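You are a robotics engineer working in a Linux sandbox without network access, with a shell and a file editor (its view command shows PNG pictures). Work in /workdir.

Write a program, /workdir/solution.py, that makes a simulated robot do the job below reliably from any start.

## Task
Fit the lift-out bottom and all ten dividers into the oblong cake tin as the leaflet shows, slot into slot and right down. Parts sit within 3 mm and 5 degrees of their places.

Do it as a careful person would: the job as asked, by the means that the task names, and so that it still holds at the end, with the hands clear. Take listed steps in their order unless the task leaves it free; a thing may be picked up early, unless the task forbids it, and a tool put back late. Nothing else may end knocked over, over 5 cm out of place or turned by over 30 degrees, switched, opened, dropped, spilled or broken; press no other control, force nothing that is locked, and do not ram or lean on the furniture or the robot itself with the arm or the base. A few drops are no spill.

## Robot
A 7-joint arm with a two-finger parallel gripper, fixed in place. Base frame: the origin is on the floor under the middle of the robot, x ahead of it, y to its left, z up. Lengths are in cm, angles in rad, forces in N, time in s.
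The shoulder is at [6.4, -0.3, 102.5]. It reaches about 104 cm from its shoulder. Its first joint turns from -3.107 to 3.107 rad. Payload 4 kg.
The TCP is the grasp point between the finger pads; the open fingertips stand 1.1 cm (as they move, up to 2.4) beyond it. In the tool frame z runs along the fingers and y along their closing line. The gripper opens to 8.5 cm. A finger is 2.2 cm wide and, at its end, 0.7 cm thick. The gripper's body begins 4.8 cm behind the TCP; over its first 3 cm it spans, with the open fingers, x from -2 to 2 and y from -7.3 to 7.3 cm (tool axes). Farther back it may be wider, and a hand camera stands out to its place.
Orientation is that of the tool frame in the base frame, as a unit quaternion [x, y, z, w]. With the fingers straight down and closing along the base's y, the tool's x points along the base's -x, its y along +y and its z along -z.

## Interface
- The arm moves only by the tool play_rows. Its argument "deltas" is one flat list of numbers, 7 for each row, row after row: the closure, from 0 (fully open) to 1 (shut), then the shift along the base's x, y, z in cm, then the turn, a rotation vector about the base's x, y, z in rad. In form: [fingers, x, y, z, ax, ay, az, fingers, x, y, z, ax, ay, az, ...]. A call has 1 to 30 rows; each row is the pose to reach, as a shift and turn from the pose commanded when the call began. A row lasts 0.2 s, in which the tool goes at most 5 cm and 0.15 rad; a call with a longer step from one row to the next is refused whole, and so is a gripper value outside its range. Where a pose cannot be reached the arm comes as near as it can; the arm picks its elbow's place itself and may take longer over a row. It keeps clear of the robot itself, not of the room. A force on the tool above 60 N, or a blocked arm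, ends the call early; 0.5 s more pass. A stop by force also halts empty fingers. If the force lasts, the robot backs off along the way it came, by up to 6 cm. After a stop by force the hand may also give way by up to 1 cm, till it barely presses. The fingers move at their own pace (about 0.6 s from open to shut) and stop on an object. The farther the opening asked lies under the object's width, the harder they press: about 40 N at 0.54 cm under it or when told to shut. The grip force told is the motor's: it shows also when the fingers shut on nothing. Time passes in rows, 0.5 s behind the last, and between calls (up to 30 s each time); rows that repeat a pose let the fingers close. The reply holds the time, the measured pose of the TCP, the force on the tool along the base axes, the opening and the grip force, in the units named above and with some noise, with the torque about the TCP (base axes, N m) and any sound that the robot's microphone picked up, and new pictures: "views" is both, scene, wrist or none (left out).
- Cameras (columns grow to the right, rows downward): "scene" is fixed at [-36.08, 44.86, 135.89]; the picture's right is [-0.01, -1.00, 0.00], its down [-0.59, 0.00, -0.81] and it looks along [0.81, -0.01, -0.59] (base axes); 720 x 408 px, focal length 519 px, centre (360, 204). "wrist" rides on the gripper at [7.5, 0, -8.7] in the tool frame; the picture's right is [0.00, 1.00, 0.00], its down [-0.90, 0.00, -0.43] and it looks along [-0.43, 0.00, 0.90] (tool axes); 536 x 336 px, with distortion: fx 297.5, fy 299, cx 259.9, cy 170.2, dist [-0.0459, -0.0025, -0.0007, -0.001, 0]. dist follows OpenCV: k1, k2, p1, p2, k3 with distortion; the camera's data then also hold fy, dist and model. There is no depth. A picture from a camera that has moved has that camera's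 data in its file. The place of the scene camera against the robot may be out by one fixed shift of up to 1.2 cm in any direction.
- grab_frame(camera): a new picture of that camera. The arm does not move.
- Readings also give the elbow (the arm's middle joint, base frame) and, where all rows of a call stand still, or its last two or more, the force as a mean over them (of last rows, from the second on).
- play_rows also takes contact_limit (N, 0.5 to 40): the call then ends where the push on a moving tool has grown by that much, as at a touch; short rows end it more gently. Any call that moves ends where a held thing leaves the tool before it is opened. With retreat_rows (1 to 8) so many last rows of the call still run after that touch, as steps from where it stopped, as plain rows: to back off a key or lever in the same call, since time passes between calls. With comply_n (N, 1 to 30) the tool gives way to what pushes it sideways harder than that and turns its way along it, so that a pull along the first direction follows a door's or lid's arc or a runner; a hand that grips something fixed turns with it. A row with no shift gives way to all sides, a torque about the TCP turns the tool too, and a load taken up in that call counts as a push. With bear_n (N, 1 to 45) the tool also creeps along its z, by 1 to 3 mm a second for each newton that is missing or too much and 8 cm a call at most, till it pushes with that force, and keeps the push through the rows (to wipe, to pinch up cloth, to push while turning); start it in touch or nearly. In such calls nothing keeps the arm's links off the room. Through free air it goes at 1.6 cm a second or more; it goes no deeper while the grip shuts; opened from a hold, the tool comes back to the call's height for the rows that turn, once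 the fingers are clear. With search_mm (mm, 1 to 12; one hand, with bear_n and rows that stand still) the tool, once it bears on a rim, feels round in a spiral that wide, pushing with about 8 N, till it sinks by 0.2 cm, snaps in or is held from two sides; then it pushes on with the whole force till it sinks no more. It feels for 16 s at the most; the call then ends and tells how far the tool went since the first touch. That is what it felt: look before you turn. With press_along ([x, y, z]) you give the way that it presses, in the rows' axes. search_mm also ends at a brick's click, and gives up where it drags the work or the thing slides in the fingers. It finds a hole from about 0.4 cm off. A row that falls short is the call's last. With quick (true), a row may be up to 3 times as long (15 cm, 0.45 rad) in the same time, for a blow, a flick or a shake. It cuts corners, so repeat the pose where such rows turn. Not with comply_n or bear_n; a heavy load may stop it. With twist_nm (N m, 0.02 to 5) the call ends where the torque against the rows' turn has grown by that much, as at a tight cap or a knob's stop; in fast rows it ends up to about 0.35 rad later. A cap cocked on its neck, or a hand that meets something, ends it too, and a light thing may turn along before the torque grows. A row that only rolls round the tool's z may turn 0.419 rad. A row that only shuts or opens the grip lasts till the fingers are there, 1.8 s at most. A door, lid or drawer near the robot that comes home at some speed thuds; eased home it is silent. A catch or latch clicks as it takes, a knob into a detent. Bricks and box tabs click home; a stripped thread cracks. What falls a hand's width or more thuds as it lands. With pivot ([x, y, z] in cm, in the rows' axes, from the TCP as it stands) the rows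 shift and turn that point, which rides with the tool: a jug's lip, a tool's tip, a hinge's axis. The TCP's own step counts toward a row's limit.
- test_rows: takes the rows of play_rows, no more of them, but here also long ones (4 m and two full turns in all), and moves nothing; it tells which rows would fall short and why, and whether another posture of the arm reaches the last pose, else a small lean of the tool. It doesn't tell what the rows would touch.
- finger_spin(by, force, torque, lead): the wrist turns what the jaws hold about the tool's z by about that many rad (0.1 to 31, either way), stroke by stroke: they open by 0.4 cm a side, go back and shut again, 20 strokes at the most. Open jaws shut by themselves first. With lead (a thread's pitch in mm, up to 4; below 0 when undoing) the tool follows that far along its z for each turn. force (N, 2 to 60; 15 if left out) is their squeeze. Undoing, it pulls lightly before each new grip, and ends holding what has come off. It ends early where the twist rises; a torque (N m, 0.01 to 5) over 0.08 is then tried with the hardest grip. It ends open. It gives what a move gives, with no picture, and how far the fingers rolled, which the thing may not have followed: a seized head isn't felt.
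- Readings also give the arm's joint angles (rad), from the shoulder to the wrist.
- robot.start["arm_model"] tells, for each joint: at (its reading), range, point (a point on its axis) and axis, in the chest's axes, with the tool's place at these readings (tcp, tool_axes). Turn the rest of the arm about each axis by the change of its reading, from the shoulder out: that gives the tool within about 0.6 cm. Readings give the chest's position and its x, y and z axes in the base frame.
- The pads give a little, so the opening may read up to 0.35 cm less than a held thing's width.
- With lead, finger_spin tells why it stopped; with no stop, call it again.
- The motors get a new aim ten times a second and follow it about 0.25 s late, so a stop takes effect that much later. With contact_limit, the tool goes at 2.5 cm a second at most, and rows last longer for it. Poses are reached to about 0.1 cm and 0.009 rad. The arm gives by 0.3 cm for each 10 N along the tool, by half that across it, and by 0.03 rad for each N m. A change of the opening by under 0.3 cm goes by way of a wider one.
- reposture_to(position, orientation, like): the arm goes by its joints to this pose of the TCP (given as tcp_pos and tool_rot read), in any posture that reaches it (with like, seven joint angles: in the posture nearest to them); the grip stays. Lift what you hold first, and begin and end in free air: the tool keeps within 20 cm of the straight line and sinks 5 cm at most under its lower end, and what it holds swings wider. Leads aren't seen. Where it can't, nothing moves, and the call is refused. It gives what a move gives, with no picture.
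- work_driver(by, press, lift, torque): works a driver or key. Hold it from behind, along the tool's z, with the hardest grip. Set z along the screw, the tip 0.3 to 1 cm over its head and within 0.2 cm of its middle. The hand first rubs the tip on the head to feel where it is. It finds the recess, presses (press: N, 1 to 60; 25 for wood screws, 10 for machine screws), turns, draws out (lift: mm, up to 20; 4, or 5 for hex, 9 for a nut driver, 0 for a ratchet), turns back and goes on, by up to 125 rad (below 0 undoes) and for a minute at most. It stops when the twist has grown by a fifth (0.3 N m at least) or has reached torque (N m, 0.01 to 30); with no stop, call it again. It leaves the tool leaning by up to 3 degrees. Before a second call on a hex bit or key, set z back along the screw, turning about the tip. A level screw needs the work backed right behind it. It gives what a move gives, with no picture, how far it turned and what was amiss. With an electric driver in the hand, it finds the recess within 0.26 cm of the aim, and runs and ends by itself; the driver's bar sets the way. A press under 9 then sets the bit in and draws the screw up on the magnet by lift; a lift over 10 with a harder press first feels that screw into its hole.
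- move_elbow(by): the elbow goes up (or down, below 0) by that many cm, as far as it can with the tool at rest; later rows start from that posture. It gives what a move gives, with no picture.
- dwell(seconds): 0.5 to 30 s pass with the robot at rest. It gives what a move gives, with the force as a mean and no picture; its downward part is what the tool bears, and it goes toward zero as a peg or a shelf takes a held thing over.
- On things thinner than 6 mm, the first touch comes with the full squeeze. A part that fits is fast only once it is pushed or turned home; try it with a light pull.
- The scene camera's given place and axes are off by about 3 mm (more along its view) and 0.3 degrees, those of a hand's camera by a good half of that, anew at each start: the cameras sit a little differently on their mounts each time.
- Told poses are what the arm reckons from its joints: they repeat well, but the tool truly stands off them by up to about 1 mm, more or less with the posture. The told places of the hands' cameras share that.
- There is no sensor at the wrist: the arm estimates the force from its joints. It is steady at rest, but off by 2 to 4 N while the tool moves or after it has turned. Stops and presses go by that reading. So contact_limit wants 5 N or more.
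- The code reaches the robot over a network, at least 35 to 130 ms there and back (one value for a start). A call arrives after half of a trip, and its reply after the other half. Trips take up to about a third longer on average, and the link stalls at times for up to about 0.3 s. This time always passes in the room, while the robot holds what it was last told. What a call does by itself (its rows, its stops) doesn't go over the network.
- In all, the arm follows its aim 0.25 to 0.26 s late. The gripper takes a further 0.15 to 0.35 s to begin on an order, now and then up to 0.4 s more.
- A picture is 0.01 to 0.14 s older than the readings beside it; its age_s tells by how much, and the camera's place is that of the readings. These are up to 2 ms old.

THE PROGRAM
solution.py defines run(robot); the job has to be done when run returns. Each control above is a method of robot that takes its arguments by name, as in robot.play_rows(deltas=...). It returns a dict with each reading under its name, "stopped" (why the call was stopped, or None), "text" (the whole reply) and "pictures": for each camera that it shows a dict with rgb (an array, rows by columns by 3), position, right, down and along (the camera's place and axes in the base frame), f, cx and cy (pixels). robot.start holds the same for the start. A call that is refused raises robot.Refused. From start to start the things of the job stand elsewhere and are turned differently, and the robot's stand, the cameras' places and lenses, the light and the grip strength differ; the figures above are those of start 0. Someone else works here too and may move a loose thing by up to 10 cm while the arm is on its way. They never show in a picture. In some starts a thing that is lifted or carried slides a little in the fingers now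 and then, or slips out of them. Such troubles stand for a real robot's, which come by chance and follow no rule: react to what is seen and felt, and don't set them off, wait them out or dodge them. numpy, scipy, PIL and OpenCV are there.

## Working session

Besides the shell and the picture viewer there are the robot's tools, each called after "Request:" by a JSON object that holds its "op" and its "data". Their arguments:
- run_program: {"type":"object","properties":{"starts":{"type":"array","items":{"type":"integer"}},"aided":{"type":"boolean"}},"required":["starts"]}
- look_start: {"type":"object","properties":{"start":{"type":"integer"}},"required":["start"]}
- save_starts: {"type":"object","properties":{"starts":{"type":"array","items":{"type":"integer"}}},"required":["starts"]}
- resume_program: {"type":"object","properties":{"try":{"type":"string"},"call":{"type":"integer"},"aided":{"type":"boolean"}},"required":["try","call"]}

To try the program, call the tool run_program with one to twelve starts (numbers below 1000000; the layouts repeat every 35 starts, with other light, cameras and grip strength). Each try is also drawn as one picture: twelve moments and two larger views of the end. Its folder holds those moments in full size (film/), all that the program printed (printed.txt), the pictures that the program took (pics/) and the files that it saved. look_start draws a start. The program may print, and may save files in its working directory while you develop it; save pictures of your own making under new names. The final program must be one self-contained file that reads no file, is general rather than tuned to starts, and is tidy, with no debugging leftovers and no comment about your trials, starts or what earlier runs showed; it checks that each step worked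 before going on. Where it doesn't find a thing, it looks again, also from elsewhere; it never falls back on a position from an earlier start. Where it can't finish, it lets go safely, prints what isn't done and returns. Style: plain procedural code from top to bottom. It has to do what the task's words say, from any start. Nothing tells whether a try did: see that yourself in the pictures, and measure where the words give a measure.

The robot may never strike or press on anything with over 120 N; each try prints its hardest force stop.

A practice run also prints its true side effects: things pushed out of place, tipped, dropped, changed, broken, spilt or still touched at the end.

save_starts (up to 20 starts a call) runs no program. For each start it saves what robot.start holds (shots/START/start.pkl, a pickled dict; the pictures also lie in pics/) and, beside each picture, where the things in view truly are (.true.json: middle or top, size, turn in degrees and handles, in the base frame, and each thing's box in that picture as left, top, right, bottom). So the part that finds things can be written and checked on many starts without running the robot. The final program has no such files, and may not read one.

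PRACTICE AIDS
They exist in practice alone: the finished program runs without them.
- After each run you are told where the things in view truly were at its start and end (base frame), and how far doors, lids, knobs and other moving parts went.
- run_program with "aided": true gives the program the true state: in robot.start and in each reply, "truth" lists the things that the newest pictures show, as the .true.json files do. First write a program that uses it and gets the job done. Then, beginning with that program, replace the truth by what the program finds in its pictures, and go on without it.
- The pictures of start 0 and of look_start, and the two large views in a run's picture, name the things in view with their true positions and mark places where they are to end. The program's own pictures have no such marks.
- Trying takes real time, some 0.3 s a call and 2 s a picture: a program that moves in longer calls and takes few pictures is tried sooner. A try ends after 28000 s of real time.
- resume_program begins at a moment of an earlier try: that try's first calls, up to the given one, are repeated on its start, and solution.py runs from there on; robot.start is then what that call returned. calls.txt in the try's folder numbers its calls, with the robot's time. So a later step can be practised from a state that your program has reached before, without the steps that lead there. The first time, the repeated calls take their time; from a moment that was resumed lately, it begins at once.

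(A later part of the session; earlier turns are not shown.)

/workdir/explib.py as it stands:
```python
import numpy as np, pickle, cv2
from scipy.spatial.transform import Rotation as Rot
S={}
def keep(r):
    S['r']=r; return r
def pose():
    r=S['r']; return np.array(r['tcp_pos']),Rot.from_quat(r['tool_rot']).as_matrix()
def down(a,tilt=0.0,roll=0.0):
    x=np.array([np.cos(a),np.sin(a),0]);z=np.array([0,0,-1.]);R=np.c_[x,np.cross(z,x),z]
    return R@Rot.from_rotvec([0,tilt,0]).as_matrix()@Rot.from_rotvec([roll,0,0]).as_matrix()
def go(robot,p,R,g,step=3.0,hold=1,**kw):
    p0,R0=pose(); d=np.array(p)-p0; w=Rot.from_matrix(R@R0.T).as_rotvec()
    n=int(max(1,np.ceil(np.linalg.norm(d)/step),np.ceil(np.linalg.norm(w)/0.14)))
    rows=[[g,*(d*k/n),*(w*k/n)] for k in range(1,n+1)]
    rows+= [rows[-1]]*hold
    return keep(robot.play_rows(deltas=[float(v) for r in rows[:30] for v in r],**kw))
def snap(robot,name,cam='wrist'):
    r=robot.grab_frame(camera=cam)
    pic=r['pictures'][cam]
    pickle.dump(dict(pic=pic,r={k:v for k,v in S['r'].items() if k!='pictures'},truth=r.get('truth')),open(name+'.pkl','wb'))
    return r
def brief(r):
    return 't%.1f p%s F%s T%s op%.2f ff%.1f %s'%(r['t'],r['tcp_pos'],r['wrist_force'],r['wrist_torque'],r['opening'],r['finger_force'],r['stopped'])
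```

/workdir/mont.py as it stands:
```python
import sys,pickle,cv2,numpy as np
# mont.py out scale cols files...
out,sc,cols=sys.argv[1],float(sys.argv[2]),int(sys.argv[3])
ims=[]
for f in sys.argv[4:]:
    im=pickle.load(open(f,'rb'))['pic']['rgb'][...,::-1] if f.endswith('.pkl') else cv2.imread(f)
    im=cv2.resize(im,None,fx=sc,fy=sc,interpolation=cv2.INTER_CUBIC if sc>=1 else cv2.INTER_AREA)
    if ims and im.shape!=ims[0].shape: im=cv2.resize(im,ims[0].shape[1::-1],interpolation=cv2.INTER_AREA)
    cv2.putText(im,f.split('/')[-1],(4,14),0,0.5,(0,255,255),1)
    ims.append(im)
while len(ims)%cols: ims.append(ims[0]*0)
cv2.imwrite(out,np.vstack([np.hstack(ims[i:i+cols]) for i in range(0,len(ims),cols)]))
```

View /workdir/tmp/m.png

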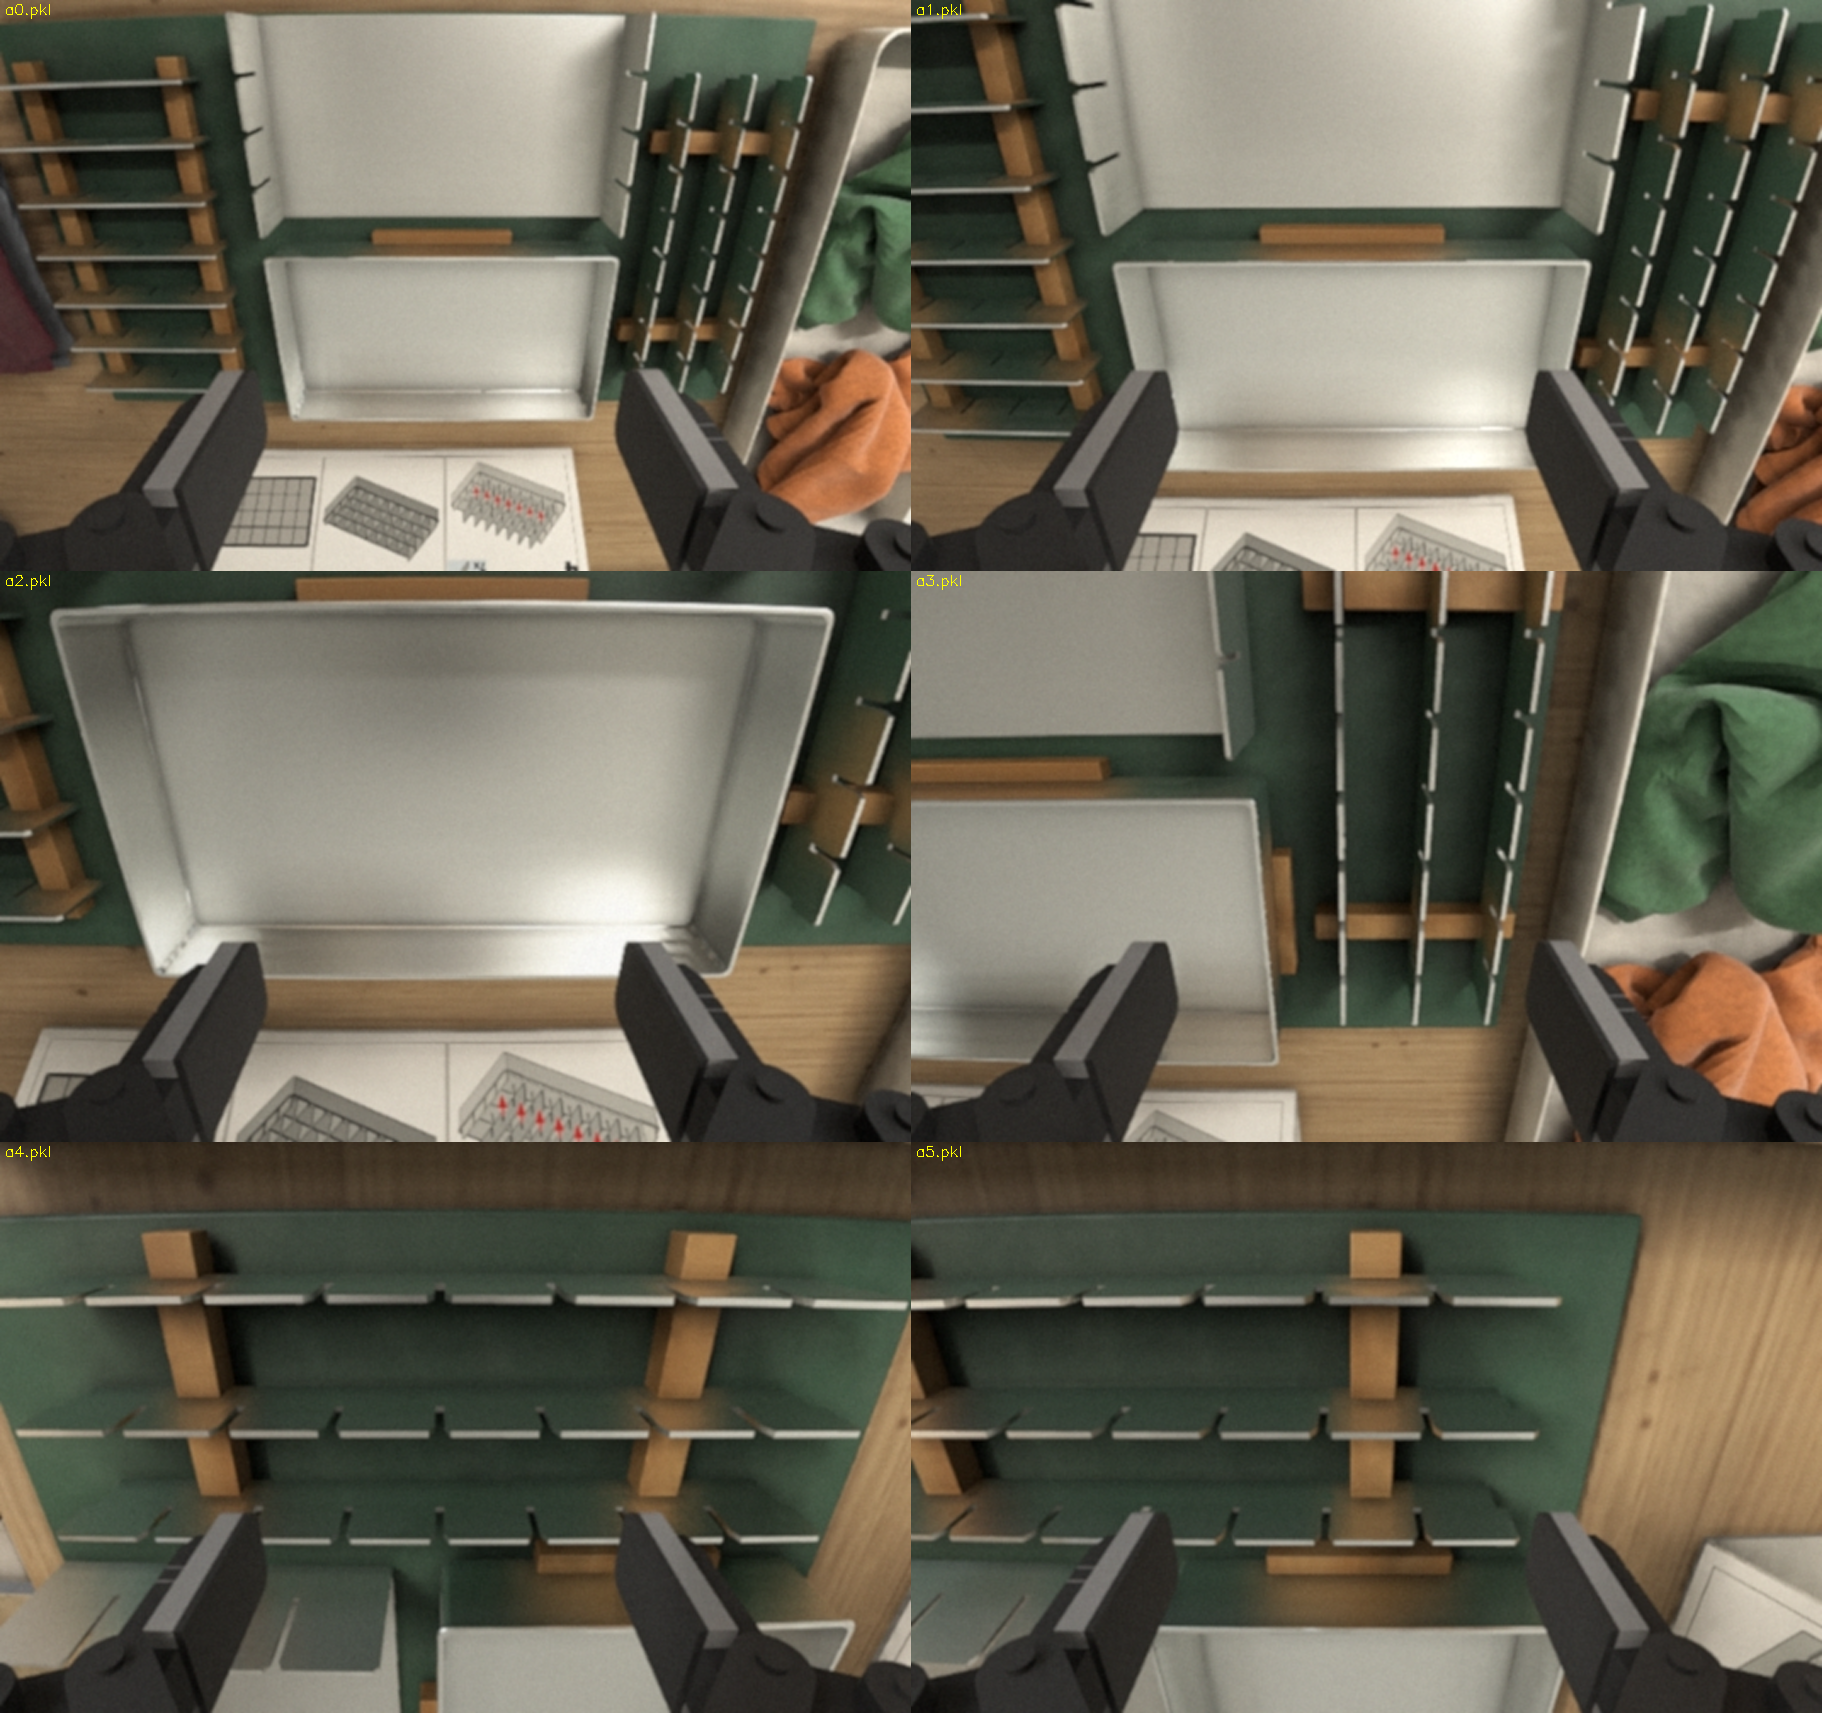

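View /workdir/tmp/m2.png

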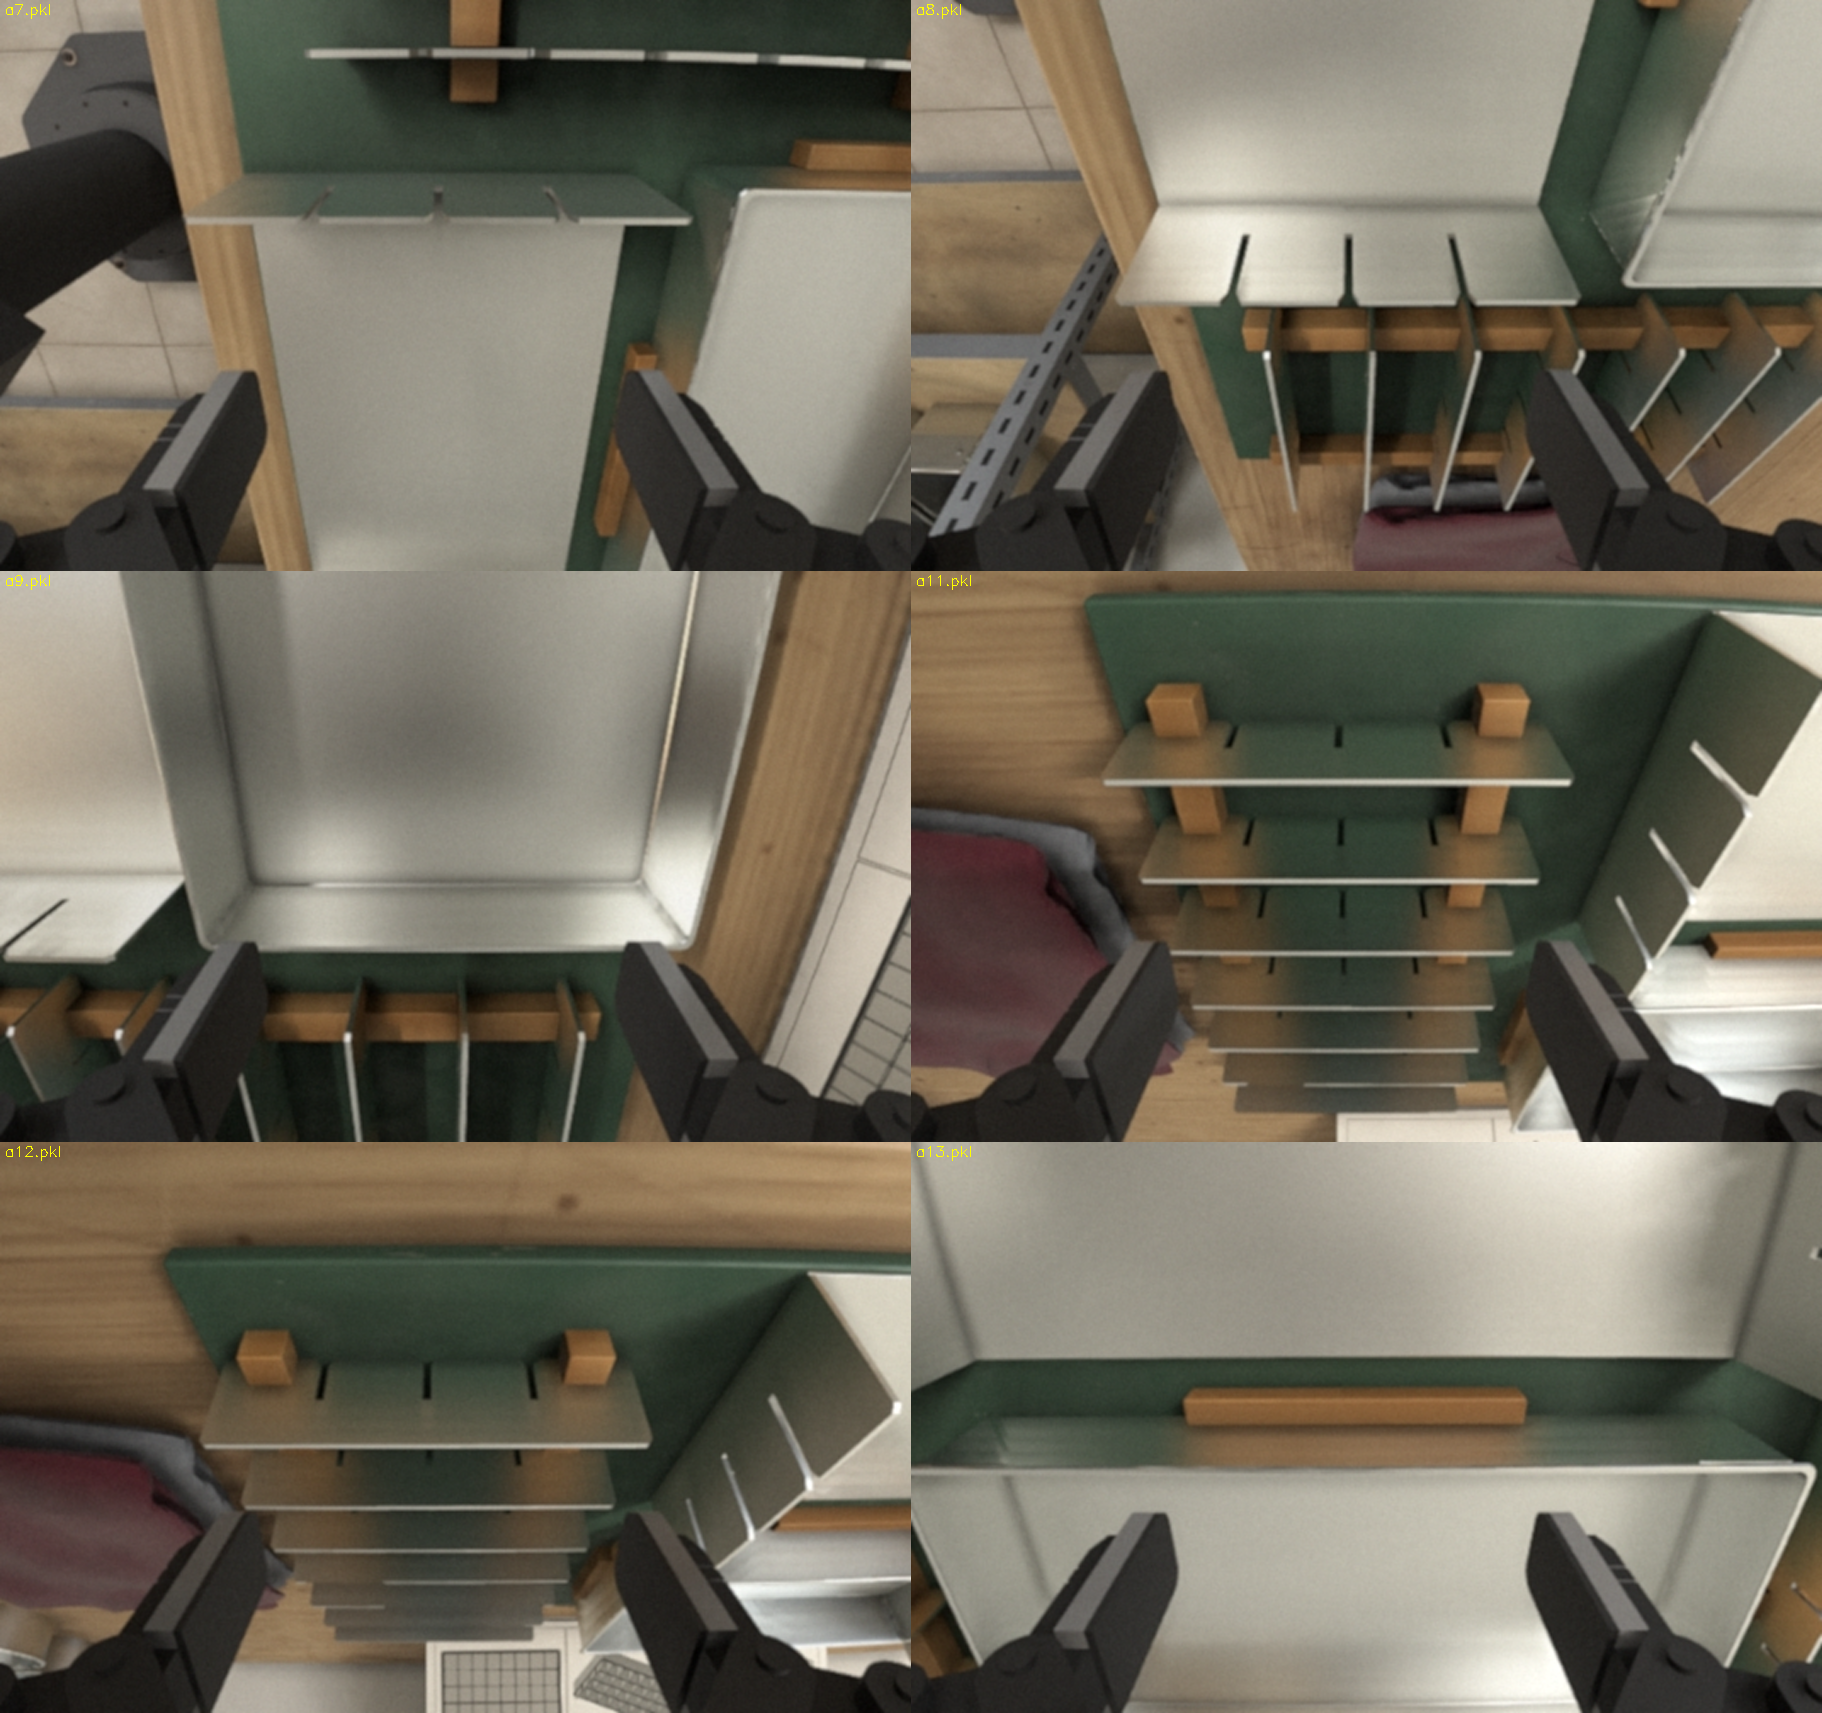

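```bash
cd /workdir; cat > cam.py <<'EOF'
import numpy as np,cv2,pickle
def project(pic,P):
    P=np.asarray(P,float); d=P-pic['position']
    z=d@pic['along']; x=d@pic['right']/z; y=d@pic['down']/z
    if 'dist' in pic:
        k1,k2,p1,p2,k3=pic['dist']; r2=x*x+y*y; s=1+k1*r2+k2*r2**2+k3*r2**3
        x,y=x*s+2*p1*x*y+p2*(r2+2*x*x), y*s+p1*(r2+2*y*y)+2*p2*x*y
    return np.stack([pic['f']*x+pic['cx'],pic.get('fy',pic['f'])*y+pic['cy']],-1)
def rect(pic,o,a,b,ra,rb,res,off=0.0):
    A=np.arange(ra[0],ra[1],res);B=np.arange(rb[0],rb[1],res)
    P=o+A[None,:,None]*a+B[:,None,None]*b
    q=project(pic,P).astype(np.float32)+off
    return cv2.remap(pic['rgb'],q[...,0],q[...,1],cv2.INTER_CUBIC)
def load(f): return pickle.load(open(f,'rb'))['pic']
def grid(im,ra,rb,res,step=1):
    im=np.ascontiguousarray(im)
    for a in np.arange(np.ceil(ra[0]),ra[1],step):
        x=int(round((a-ra[0])/res)); cv2.line(im,(x,0),(x,8),(255,0,0),1); cv2.putText(im,'%g'%a,(x+2,18),0,0.35,(255,255,0),1)
    for b in np.arange(np.ceil(rb[0]),rb[1],step):
        y=int(round((b-rb[0])/res)); cv2.line(im,(0,y),(im.shape[1],y),(255,0,0),1) if 0 else cv2.line(im,(0,y),(8,y),(255,0,0),1); cv2.line(im,(im.shape[1]-8,y),(im.shape[1],y),(255,0,0),1); cv2.putText(im,'%g'%b,(10,y+4),0,0.35,(255,255,0),1)
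    return im
a0=-np.pi/4
U=np.array([np.cos(a0),np.sin(a0),0]);V=np.array([-np.sin(a0),np.cos(a0),0]);Z=np.array([0,0,1.])
EOF
python3 -c "
from cam import *
D='runs/004_start3/'
o=np.array([44.9,42.1,74.2])
res=0.0125
L=[]
ra=(-9,9);rb=(-6.5,0.5)
L.append(grid(rect(load(D+'a8.pkl'),o+(-3+13.8)*U-10*V,V,-Z,ra,rb,res),ra,rb,res))
rb=(-4.5,0.5)
L.append(grid(rect(load(D+'a12.pkl'),o+(23.5)*U-13.55*V,-U,-Z,ra,rb,res),ra,rb,res))
ra=(-15,3)
L.append(grid(rect(load(D+'a6.pkl'),o+(-25.7)*U,V,-Z,ra,rb,res),ra,rb,res))
L.append(grid(rect(load(D+'a0.pkl'),o+(-25.5)*U,V,-Z,ra,rb,res),ra,rb,res))
cv2.imwrite('tmp/m.png',np.vstack(L)[...,::-1])
"
```

```text
(no output)
```

View /workdir/tmp/m.png

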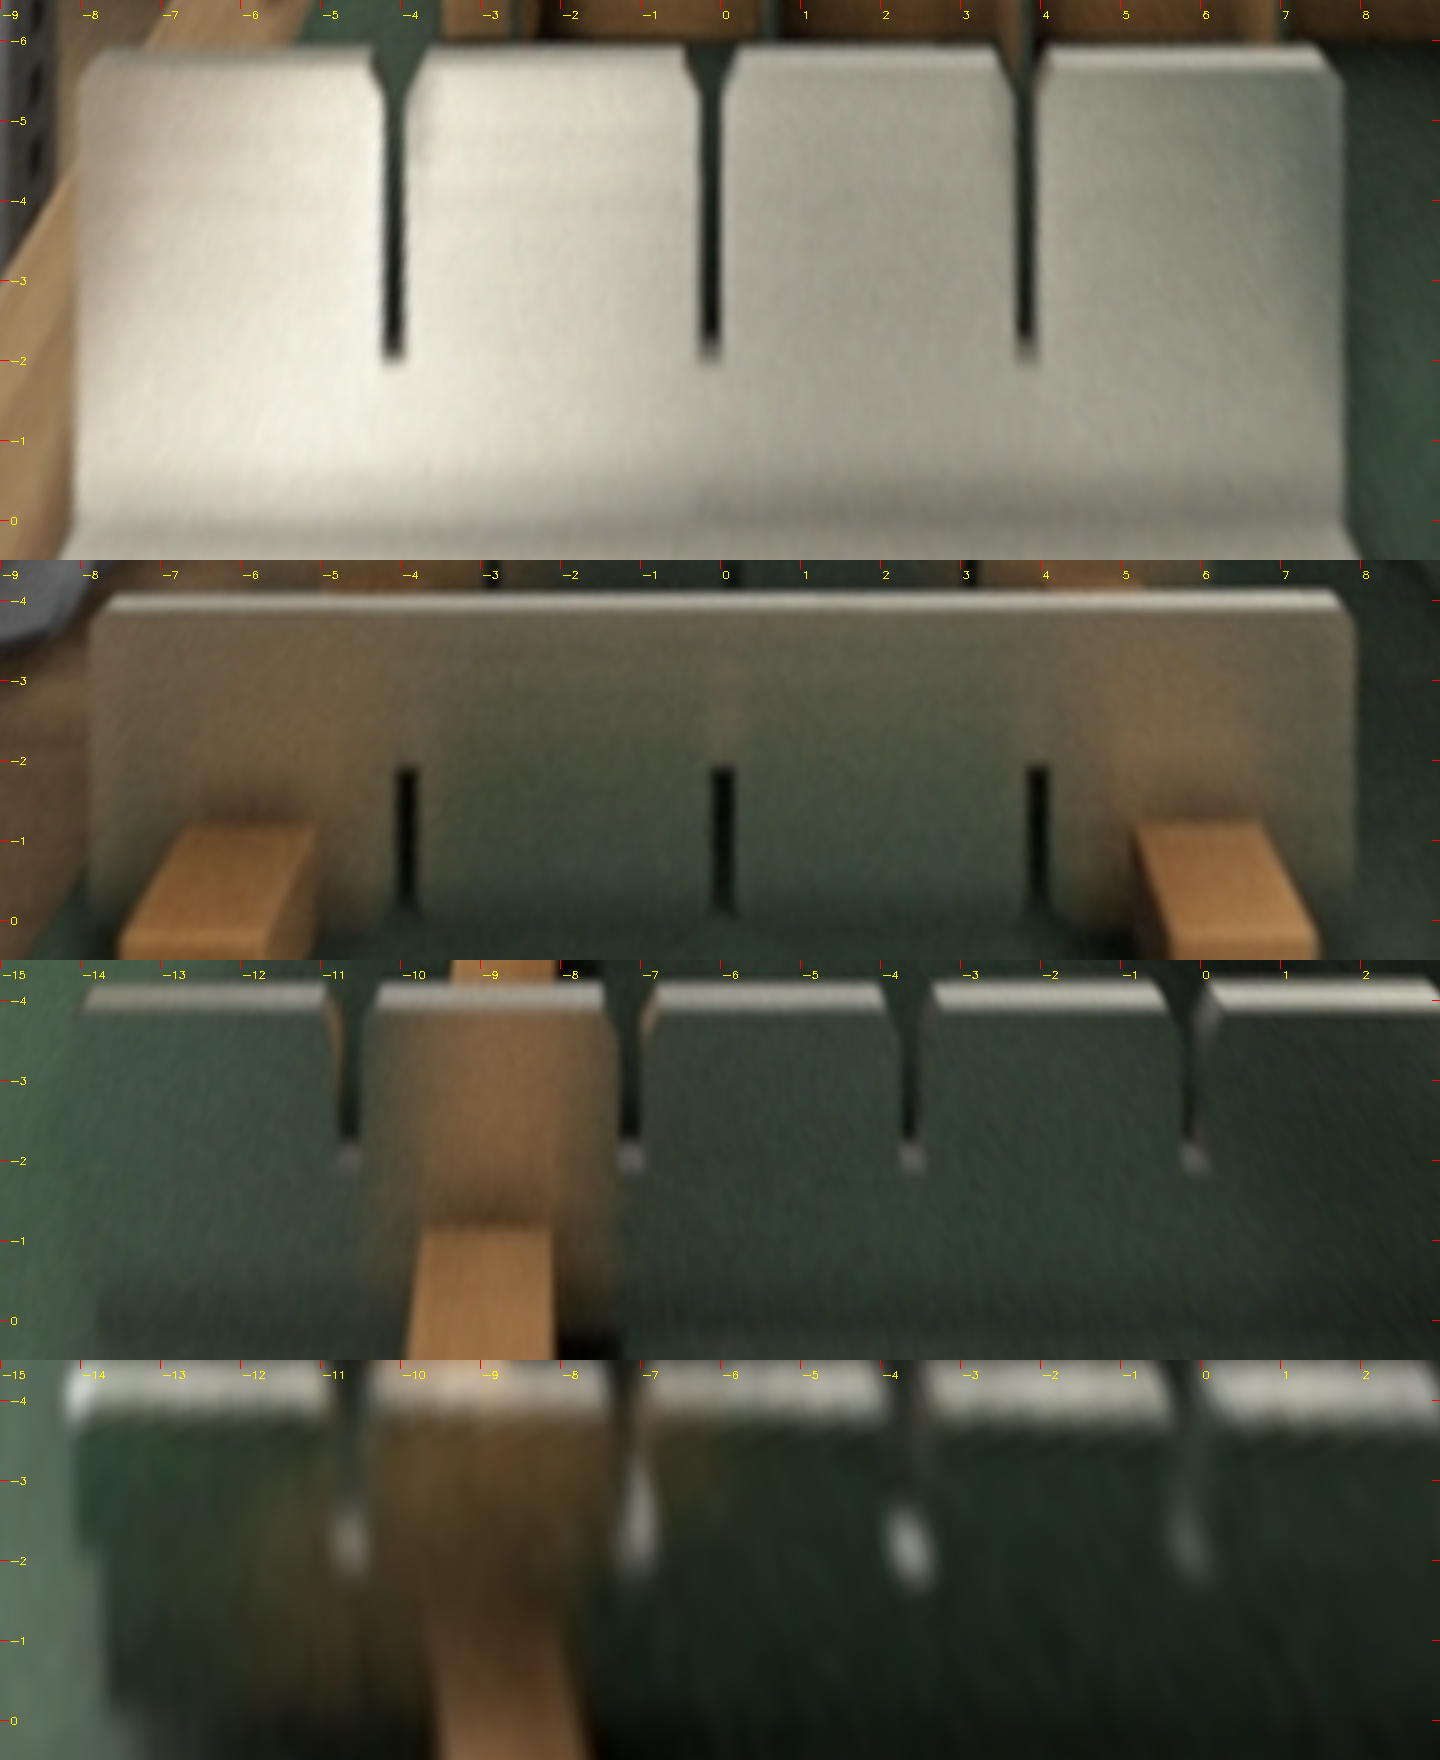

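```bash
cd /workdir; cat explib.py > solution.py; cat >> solution.py <<'EOF'
a0=-np.pi/4
U=np.array([np.cos(a0),np.sin(a0),0]);V=np.array([-np.sin(a0),np.cos(a0),0]);Z=np.array([0,0,1.])
def run(robot):
    keep(robot.start)
    o=2*U+61.5*V
    pi=np.pi
    def at(u,v,z,a,g,tilt=0,roll=0,n=2,**kw):
        for i in range(n):
            r=go(robot,o+u*U+v*V+z*Z,down(a0+a,tilt,roll),g,**kw)
        p,R=pose()
        print(np.round([(p-o)@U,(p-o)@V,p[2]],2),np.round(Rot.from_matrix(R@down(a0+a,tilt,roll).T).as_rotvec(),4),brief(r),r['joint angles'])
        return r
    at(-3,0,95,pi,0,n=1)
    at(-3,0,95,pi/2,0)
    p,R=pose()
    for dv in (11,12,13,14,15,16,17,18):
        print(dv,robot.test_rows(deltas=[0,*(dv*V+7*U-14*Z),0,0,0])['text'])
    for g in (0.5,0.7,0.8,0.9,1.0,0.8):
        at(-3,0,95,pi/2,g,n=1,hold=3); snap(robot,'g%d'%(g*100))
    u=-3+13.85
    at(u,-10,85,pi/2,0.8); snap(robot,'b0')
    at(u,-10,81.0,pi/2,0.8); snap(robot,'b1')
    at(u,-10,81.0,pi/2,1,n=1,hold=4); snap(robot,'b2')
    print(robot.dwell(seconds=1)['text'])
    at(u,-10,82.0,pi/2,1,n=1,hold=3,step=0.5); snap(robot,'b3');snap(robot,'b3s','scene')
    at(u,-10,87.0,pi/2,1,n=1,hold=3,step=1); snap(robot,'b4');r=snap(robot,'b4s','scene')
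    print([t for t in r['truth'] if 'bottom' in t['name']])
    print(robot.dwell(seconds=3)['text'])
    r=snap(robot,'b5s','scene')
    print([t for t in r['truth'] if 'bottom' in t['name']])
EOF
```

```text
(no output)
```

Request:
{"op": "run_program", "data": {"starts": [3], "aided": true}}

```text
start 3: the program ran to its end; ended at 32 s after 40 calls; force stops 0; side effects: tin bottom is still touched; picture: runs/005_start3/film.png
truly, at the start (base frame, cm): lift-out bottom middle [35.7, 37.1, 77.1], turned -45.0 degrees; long divider middle [23.8, 63.1, 76.2], turned 45.0 degrees; long divider middle [26.8, 60.2, 76.2], turned 45.0 degrees; long divider middle [29.8, 57.2, 76.2], turned 45.0 degrees; short divider middle [52.0, 15.9, 76.2], turned -45.0 degrees; short divider middle [55.2, 19.1, 76.2], turned -45.0 degrees; short divider middle [58.3, 22.3, 76.2], turned -45.0 degrees; short divider middle [61.5, 25.5, 76.2], turned -45.0 degrees; short divider middle [64.7, 28.6, 76.2], turned -45.0 degrees; short divider middle [67.9, 31.8, 76.2], turned -45.0 degrees; short divider middle [71.1, 35.0, 76.2], turned -45.0 degrees; divider board middle [44.9, 42.1, 74.3], turned -45.0 degrees; oblong cake tin middle [48.6, 50.1, 76.4], turned -45.0 degrees
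truly, at the end (base frame, cm): lift-out bottom middle [36.3, 36.5, 80.1], turned -45.0 degrees; long divider middle [23.8, 63.1, 76.2], turned 45.0 degrees; long divider middle [26.8, 60.2, 76.2], turned 45.0 degrees; long divider middle [29.8, 57.2, 76.2], turned 45.0 degrees; short divider middle [52.0, 15.9, 76.2], turned -45.0 degrees; short divider middle [55.2, 19.1, 76.2], turned -45.0 degrees; short divider middle [58.3, 22.3, 76.2], turned -45.0 degrees; short divider middle [61.5, 25.5, 76.2], turned -45.0 degrees; short divider middle [64.7, 28.6, 76.2], turned -45.0 degrees; short divider middle [67.9, 31.8, 76.2], turned -45.0 degrees; short divider middle [71.1, 35.0, 76.2], turned -45.0 degrees; divider board middle [44.9, 42.1, 74.3], turned -45.0 degrees; oblong cake tin middle [48.6, 50.1, 76.4], turned -45.0 degrees; folded maroon t-shirt middle [78.3, 11.4, 76.1], turned -44.0 degrees; folded grey t-shirt middle [78.6, 12.4, 74.0], turned -46.0 degrees; leaflet middle [71.9, 64.3, 86.3], turned -45.0 degrees
79, 44.25, 95.03] F[-0.3, 1.3, 0.0] T[-0.12, 0.36, -0.23] op0.84 ff0.1 None [1.059, 0.716, 0.37, 1.154, -0.246, 1.312, 0.075]
[-2.95 -0.   94.99] [-0.0011 -0.0026 -0.0058] t14.0 p[42.81, 44.16, 94.99] F[-0.8, 1.4, 0.4] T[-0.08, 0.29, -0.32] op0.00 ff18.0 None [1.059, 0.716, 0.372, 1.157, -0.246, 1.311, 0.07]
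[-2.99e+00  2.00e-02  9.50e+01] [ 0.0008 -0.0018  0.0005] t15.5 p[42.8, 44.2, 95.0] F[-0.3, 1.4, 0.1] T[-0.23, 0.27, -0.34] op1.68 ff0.1 None [1.058, 0.716, 0.37, 1.155, -0.246, 1.312, 0.075]
[10.86 -9.92 85.07] [ 0.0018  0.0008 -0.0077] t18.7 p[45.56, 27.38, 85.07] F[0.1, 1.1, -0.7] T[-0.23, 0.22, -0.21] op1.68 ff0.0 None [0.833, 0.634, 0.356, 1.681, -0.274, 0.876, 0.415]
[10.83 -9.99 81.  ] [0.0018 0.0008 0.0023] t20.9 p[45.5, 27.35, 81.0] F[-0.1, 2.8, 0.0] T[-0.4, 0.25, -0.07] op1.68 ff0.0 None [0.81, 0.698, 0.323, 1.717, -0.298, 0.773, 0.443]
[ 10.83 -10.    81.  ] [-0.0066 -0.0049  0.0005] t22.5 p[45.49, 27.34, 81.0] F[0.1, 2.4, -0.4] T[-0.36, 0.13, -0.05] op0.21 ff19.6 None [0.82, 0.7, 0.33, 1.716, -0.291, 0.775, 0.433]
t: 24.2
tcp_pos: [45.49, 27.34, 81.0]
tool_rot: [0.924, 0.383, 0.0, 0.004]
wrist_force: [-0.8, 1.9, 1.4]
mean force: [-0.43, 2.12, 0.26]
wrist_torque: [-0.39, 0.25, -0.14]
opening: 0.21
finger_force: 19.7
joint angles: [0.82, 0.7, 0.33, 1.716, -0.291, 0.777, 0.433]
elbow: [25.0, 19.51, 134.5]
chest position: [-0.01, 0.01, 102.49]
chest axes: [[1.0, 0.0, 0.0], [0.0, 1.0, 0.0], [0.0, 0.0, 1.0]]
[10.81 -9.97 81.89] [-0.0055 -0.0023  0.0005] t26.0 p[45.49, 27.38, 81.89] F[-0.3, 2.2, -3.2] T[-0.42, 0.21, -0.05] op0.21 ff19.9 None [0.82, 0.684, 0.332, 1.709, -0.286, 0.798, 0.428]
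[ 10.86 -10.    87.11] [0.0022 0.0052 0.0005] t28.5 p[45.51, 27.32, 87.11] F[0.0, 1.9, -3.1] T[-0.52, 0.05, -0.18] op0.45 ff22.6 None [0.84, 0.604, 0.374, 1.658, -0.267, 0.934, 0.419]
[{'name': 'lift-out bottom', 'centre': [36.3, 36.5, 80.1], 'size': [27.9, 15.6, 5.8], 'yaw': -45.0, 'tilt': 13, 'foot_top_z': [74.2, 86.1]}]
t: 32.2
tcp_pos: [45.51, 27.32, 87.11]
tool_rot: [0.924, 0.383, -0.002, -0.002]
wrist_force: [-0.2, 1.6, -2.2]
mean force: [-0.55, 1.73, -2.95]
wrist_torque: [-0.48, -0.06, -0.3]
opening: 0.45
finger_force: 22.4
joint angles: [0.84, 0.604, 0.374, 1.658, -0.267, 0.934, 0.419]
elbow: [22.49, 17.51, 137.0]
chest position: [-0.01, 0.01, 102.49]
chest axes: [[1.0, 0.0, 0.0], [0.0, 1.0, 0.0], [0.0, 0.0, 1.0]]
[{'name': 'lift-out bottom', 'centre': [36.3, 36.5, 80.1], 'size': [27.9, 15.6, 5.8], 'yaw': -45.0, 'tilt': 13, 'foot_top_z': [74.2, 86.1]}]
```

```bash
cd /workdir; D=$(ls -d runs/* | tail -1); cut -c1-330 $D/printed.txt | grep -v -E "^(chest|elbow|tool_rot)"; python3 mont.py tmp/m.png 1 3 $D/{g50,g100,b0,b1,b2,b4}.pkl;  python3 mont.py tmp/m2.png 1.2 2 $D/{b3s,b5s}.pkl
```

```text
[-3.050e+00  3.000e-02  9.494e+01] [-0.0045 -0.0003  0.0014] t2.2 p[42.76, 44.25, 94.94] F[0.0, 1.9, 0.1] T[-0.52, 0.0, -0.18] op8.50 ff0.2 None [0.869, 0.709, -0.014, 1.136, 0.012, 1.3, 1.475]
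[-2.950e+00 -4.000e-02  9.504e+01] [ 0.0008 -0.0018  0.0005] t6.3 p[42.79, 44.13, 95.04] F[-0.4, 1.3, 1.5] T[-0.2, 0.14, -0.26] op8.50 ff0.0 None [1.059, 0.714, 0.372, 1.155, -0.246, 1.312, 0.077]
11 every row is in reach
12 every row is in reach
13 every row is in reach
14 every row is in reach
15 every row is in reach
16 every row is in reach
17 would fall short: row 1 (row 1: joint 4 at its end (1 is at the shoulder); short by 1.7 cm and 0.0 rad; no clear posture reaches the last pose from here; it does with the tool turned by [0.192, -0.192, 0.0] rad about the base axes)
18 would fall short: row 1 (row 1: joint 4 at its end (1 is at the shoulder); short by 3.2 cm and 0.0 rad; no clear posture reaches the last pose from here; it does with the tool turned by [0.192, -0.192, 0.0] rad about the base axes)
[-3.040e+00  7.000e-02  9.494e+01] [ 0.0008 -0.0018  0.0005] t8.2 p[42.8, 44.27, 94.94] F[-0.6, 1.4, 1.0] T[-0.28, 0.1, -0.25] op4.30 ff0.1 None [1.059, 0.717, 0.372, 1.154, -0.248, 1.312, 0.075]
[-3.000e+00 -7.000e-02  9.507e+01] [ 0.0008 -0.0018  0.0005] t9.7 p[42.73, 44.15, 95.07] F[0.0, 1.4, 0.5] T[-0.13, 0.34, -0.13] op2.52 ff0.1 None [1.059, 0.712, 0.372, 1.157, -0.246, 1.312, 0.077]
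[-2.990e+00 -1.000e-02  9.496e+01] [-0.0031  0.0074  0.0023] t11.1 p[42.78, 44.18, 94.96] F[0.0, 1.8, 0.7] T[-0.17, 0.33, -0.2] op1.71 ff0.0 None [1.054, 0.721, 0.368, 1.145, -0.25, 1.325, 0.079]
[-3.030e+00  5.000e-02  9.503e+01] [-0.0011 -0.0026  0.0023] t12.6 p[42.79, 44.25, 95.03] F[-0.3, 1.3, 0.0] T[-0.12, 0.36, -0.23] op0.84 ff0.1 None [1.059, 0.716, 0.37, 1.154, -0.246, 1.312, 0.075]
[-2.95 -0.   94.99] [-0.0011 -0.0026 -0.0058] t14.0 p[42.81, 44.16, 94.99] F[-0.8, 1.4, 0.4] T[-0.08, 0.29, -0.32] op0.00 ff18.0 None [1.059, 0.716, 0.372, 1.157, -0.246, 1.311, 0.07]
[-2.99e+00  2.00e-02  9.50e+01] [ 0.0008 -0.0018  0.0005] t15.5 p[42.8, 44.2, 95.0] F[-0.3, 1.4, 0.1] T[-0.23, 0.27, -0.34] op1.68 ff0.1 None [1.058, 0.716, 0.37, 1.155, -0.246, 1.312, 0.075]
[10.86 -9.92 85.07] [ 0.0018  0.0008 -0.0077] t18.7 p[45.56, 27.38, 85.07] F[0.1, 1.1, -0.7] T[-0.23, 0.22, -0.21] op1.68 ff0.0 None [0.833, 0.634, 0.356, 1.681, -0.274, 0.876, 0.415]
[10.83 -9.99 81.  ] [0.0018 0.0008 0.0023] t20.9 p[45.5, 27.35, 81.0] F[-0.1, 2.8, 0.0] T[-0.4, 0.25, -0.07] op1.68 ff0.0 None [0.81, 0.698, 0.323, 1.717, -0.298, 0.773, 0.443]
[ 10.83 -10.    81.  ] [-0.0066 -0.0049  0.0005] t22.5 p[45.49, 27.34, 81.0] F[0.1, 2.4, -0.4] T[-0.36, 0.13, -0.05] op0.21 ff19.6 None [0.82, 0.7, 0.33, 1.716, -0.291, 0.775, 0.433]
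t: 24.2
tcp_pos: [45.49, 27.34, 81.0]
wrist_force: [-0.8, 1.9, 1.4]
mean force: [-0.43, 2.12, 0.26]
wrist_torque: [-0.39, 0.25, -0.14]
opening: 0.21
finger_force: 19.7
joint angles: [0.82, 0.7, 0.33, 1.716, -0.291, 0.777, 0.433]
[10.81 -9.97 81.89] [-0.0055 -0.0023  0.0005] t26.0 p[45.49, 27.38, 81.89] F[-0.3, 2.2, -3.2] T[-0.42, 0.21, -0.05] op0.21 ff19.9 None [0.82, 0.684, 0.332, 1.709, -0.286, 0.798, 0.428]
[ 10.86 -10.    87.11] [0.0022 0.0052 0.0005] t28.5 p[45.51, 27.32, 87.11] F[0.0, 1.9, -3.1] T[-0.52, 0.05, -0.18] op0.45 ff22.6 None [0.84, 0.604, 0.374, 1.658, -0.267, 0.934, 0.419]
[{'name': 'lift-out bottom', 'centre': [36.3, 36.5, 80.1], 'size': [27.9, 15.6, 5.8], 'yaw': -45.0, 'tilt': 13, 'foot_top_z': [74.2, 86.1]}]
t: 32.2
tcp_pos: [45.51, 27.32, 87.11]
wrist_force: [-0.2, 1.6, -2.2]
mean force: [-0.55, 1.73, -2.95]
wrist_torque: [-0.48, -0.06, -0.3]
opening: 0.45
finger_force: 22.4
joint angles: [0.84, 0.604, 0.374, 1.658, -0.267, 0.934, 0.419]
[{'name': 'lift-out bottom', 'centre': [36.3, 36.5, 80.1], 'size': [27.9, 15.6, 5.8], 'yaw': -45.0, 'tilt': 13, 'foot_top_z': [74.2, 86.1]}]
```

View /workdir/tmp/m.png

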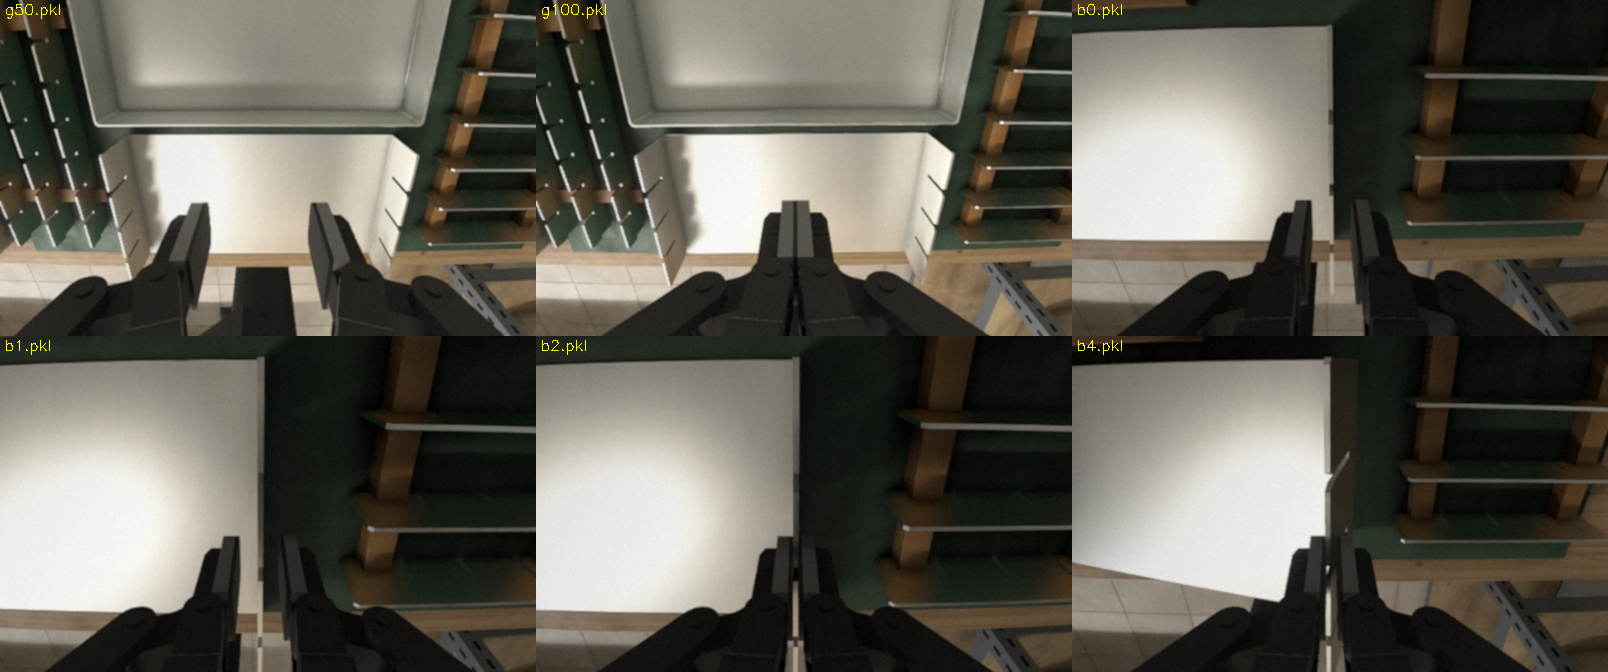

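View /workdir/tmp/m2.png

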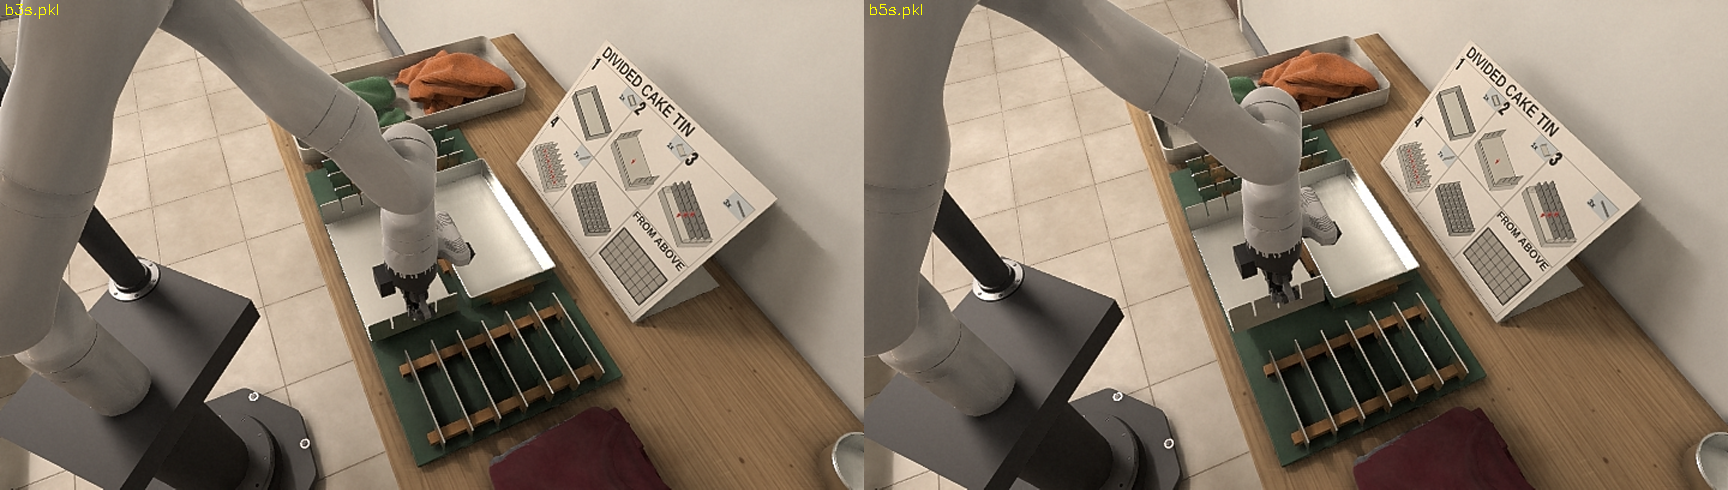

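```bash
cd /workdir; cat > explib.py <<'EOF'
import numpy as np, pickle, cv2
from scipy.spatial.transform import Rotation as Rot
np.set_printoptions(suppress=True,linewidth=200)
S={}
a0=-np.pi/4; pi=np.pi
U=np.array([np.cos(a0),np.sin(a0),0]);V=np.array([-np.sin(a0),np.cos(a0),0]);Z=np.array([0,0,1.])
B=np.c_[U,V,Z]
def keep(r):
    S['r']=r; return r
def pose():
    r=S['r']; return np.array(r['tcp_pos']),Rot.from_quat(r['tool_rot']).as_matrix()
def init(robot,u,v):
    keep(robot.start); S['cmd']=pose(); S['o']=u*U+v*V; S['robot']=robot
def down(a,tilt=0.0,roll=0.0):
    x=np.array([np.cos(a),np.sin(a),0]);z=np.array([0,0,-1.]);R=np.c_[x,np.cross(z,x),z]
    return R@Rot.from_rotvec([roll,0,0]).as_matrix()@Rot.from_rotvec([0,tilt,0]).as_matrix()
def go(p,R,g,step=3.0,hold=1,**kw):
    p0,R0=S['cmd']; d=np.array(p)-p0; w=Rot.from_matrix(R@R0.T).as_rotvec()
    n=int(max(1,np.ceil(np.linalg.norm(d)/step),np.ceil(np.linalg.norm(w)/0.14)))
    rows=[[g,*(d*k/n),*(w*k/n)] for k in range(1,n+1)]
    rows+= [rows[-1]]*hold
    r=keep(S['robot'].play_rows(deltas=[float(v) for r in rows[:30] for v in r],**kw))
    S['cmd']=(np.array(p),R) if not r['stopped'] else pose()
    return r
def at(u,v,z,a,g,tilt=0,roll=0,quiet=False,**kw):
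    o=S['o']
    r=go(o+u*U+v*V+z*Z,down(a0+a,tilt,roll),g,**kw)
    p,R=pose()
    if not quiet: print((u,v,z),np.round((p-o)@B,2),np.round(Rot.from_matrix(R@down(a0+a,tilt,roll).T).as_rotvec()@B*1000),brief(r))
    return r
def snap(name,cam='wrist'):
    r=S['robot'].grab_frame(camera=cam)
    pic=r['pictures'][cam]
    pickle.dump(dict(pic=pic,r={k:v for k,v in S['r'].items() if k!='pictures'},truth=r.get('truth')),open(name+'.pkl','wb'))
    return r
def truth(key,cam='scene',name='t'):
    r=snap(name,cam)
    for t in r['truth']:
        if key in t['name']: print('   ',t['name'],np.round((np.array(t['centre'])-S['o'])@B,2),t['yaw'],t['tilt'],t['foot_top_z'])
def brief(r):
    return 'F%s T%s op%.2f ff%.1f %s'%(np.round(np.array(r.get('mean force',r['wrist_force']))@B,1),np.round(np.array(r['wrist_torque'])@B,2),r['opening'],r['finger_force'],r['stopped'] or '')
EOF
cat explib.py > solution.py; cat >> solution.py <<'EOF'
def run(robot):
    init(robot,2,61.5)
    at(-3,0,95,pi,0.8)
    at(-3,0,95,pi/2,0.8)
    for i in range(3): at(-3,0,95,pi/2,0.8)
    for i in range(1,9): at(-3+0.02*i,0,95,pi/2,0.8)
    for i in range(1,6): at(-3+0.16-0.03*i,0,95,pi/2,0.8)
    for i in range(1,6): at(-3,0,95,pi/2+0.002*i,0.8)
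    for i in range(1,6): at(-3,0,95,pi/2,0.8,tilt=0.003*i)
    u=-3+13.85
    at(u,-10,85,pi/2,0.8)
    for dep in (2.4,3.2,4.0,5.0):
        print('depth',dep)
        z=82.4-dep
        at(u,-10,z,pi/2,0.8)
        at(u,-10,z,pi/2,1,hold=4)
        at(u,-10,z+4,pi/2,1,hold=3,step=0.5)
        truth('bottom',name='d%d'%(dep*10)); snap('w%d'%(dep*10))
        at(u,-10,z,pi/2,1,hold=1,step=0.5)
        at(u,-10,z,pi/2,0.8,hold=3,step=0.5)
EOF
```

```text
(no output)
```

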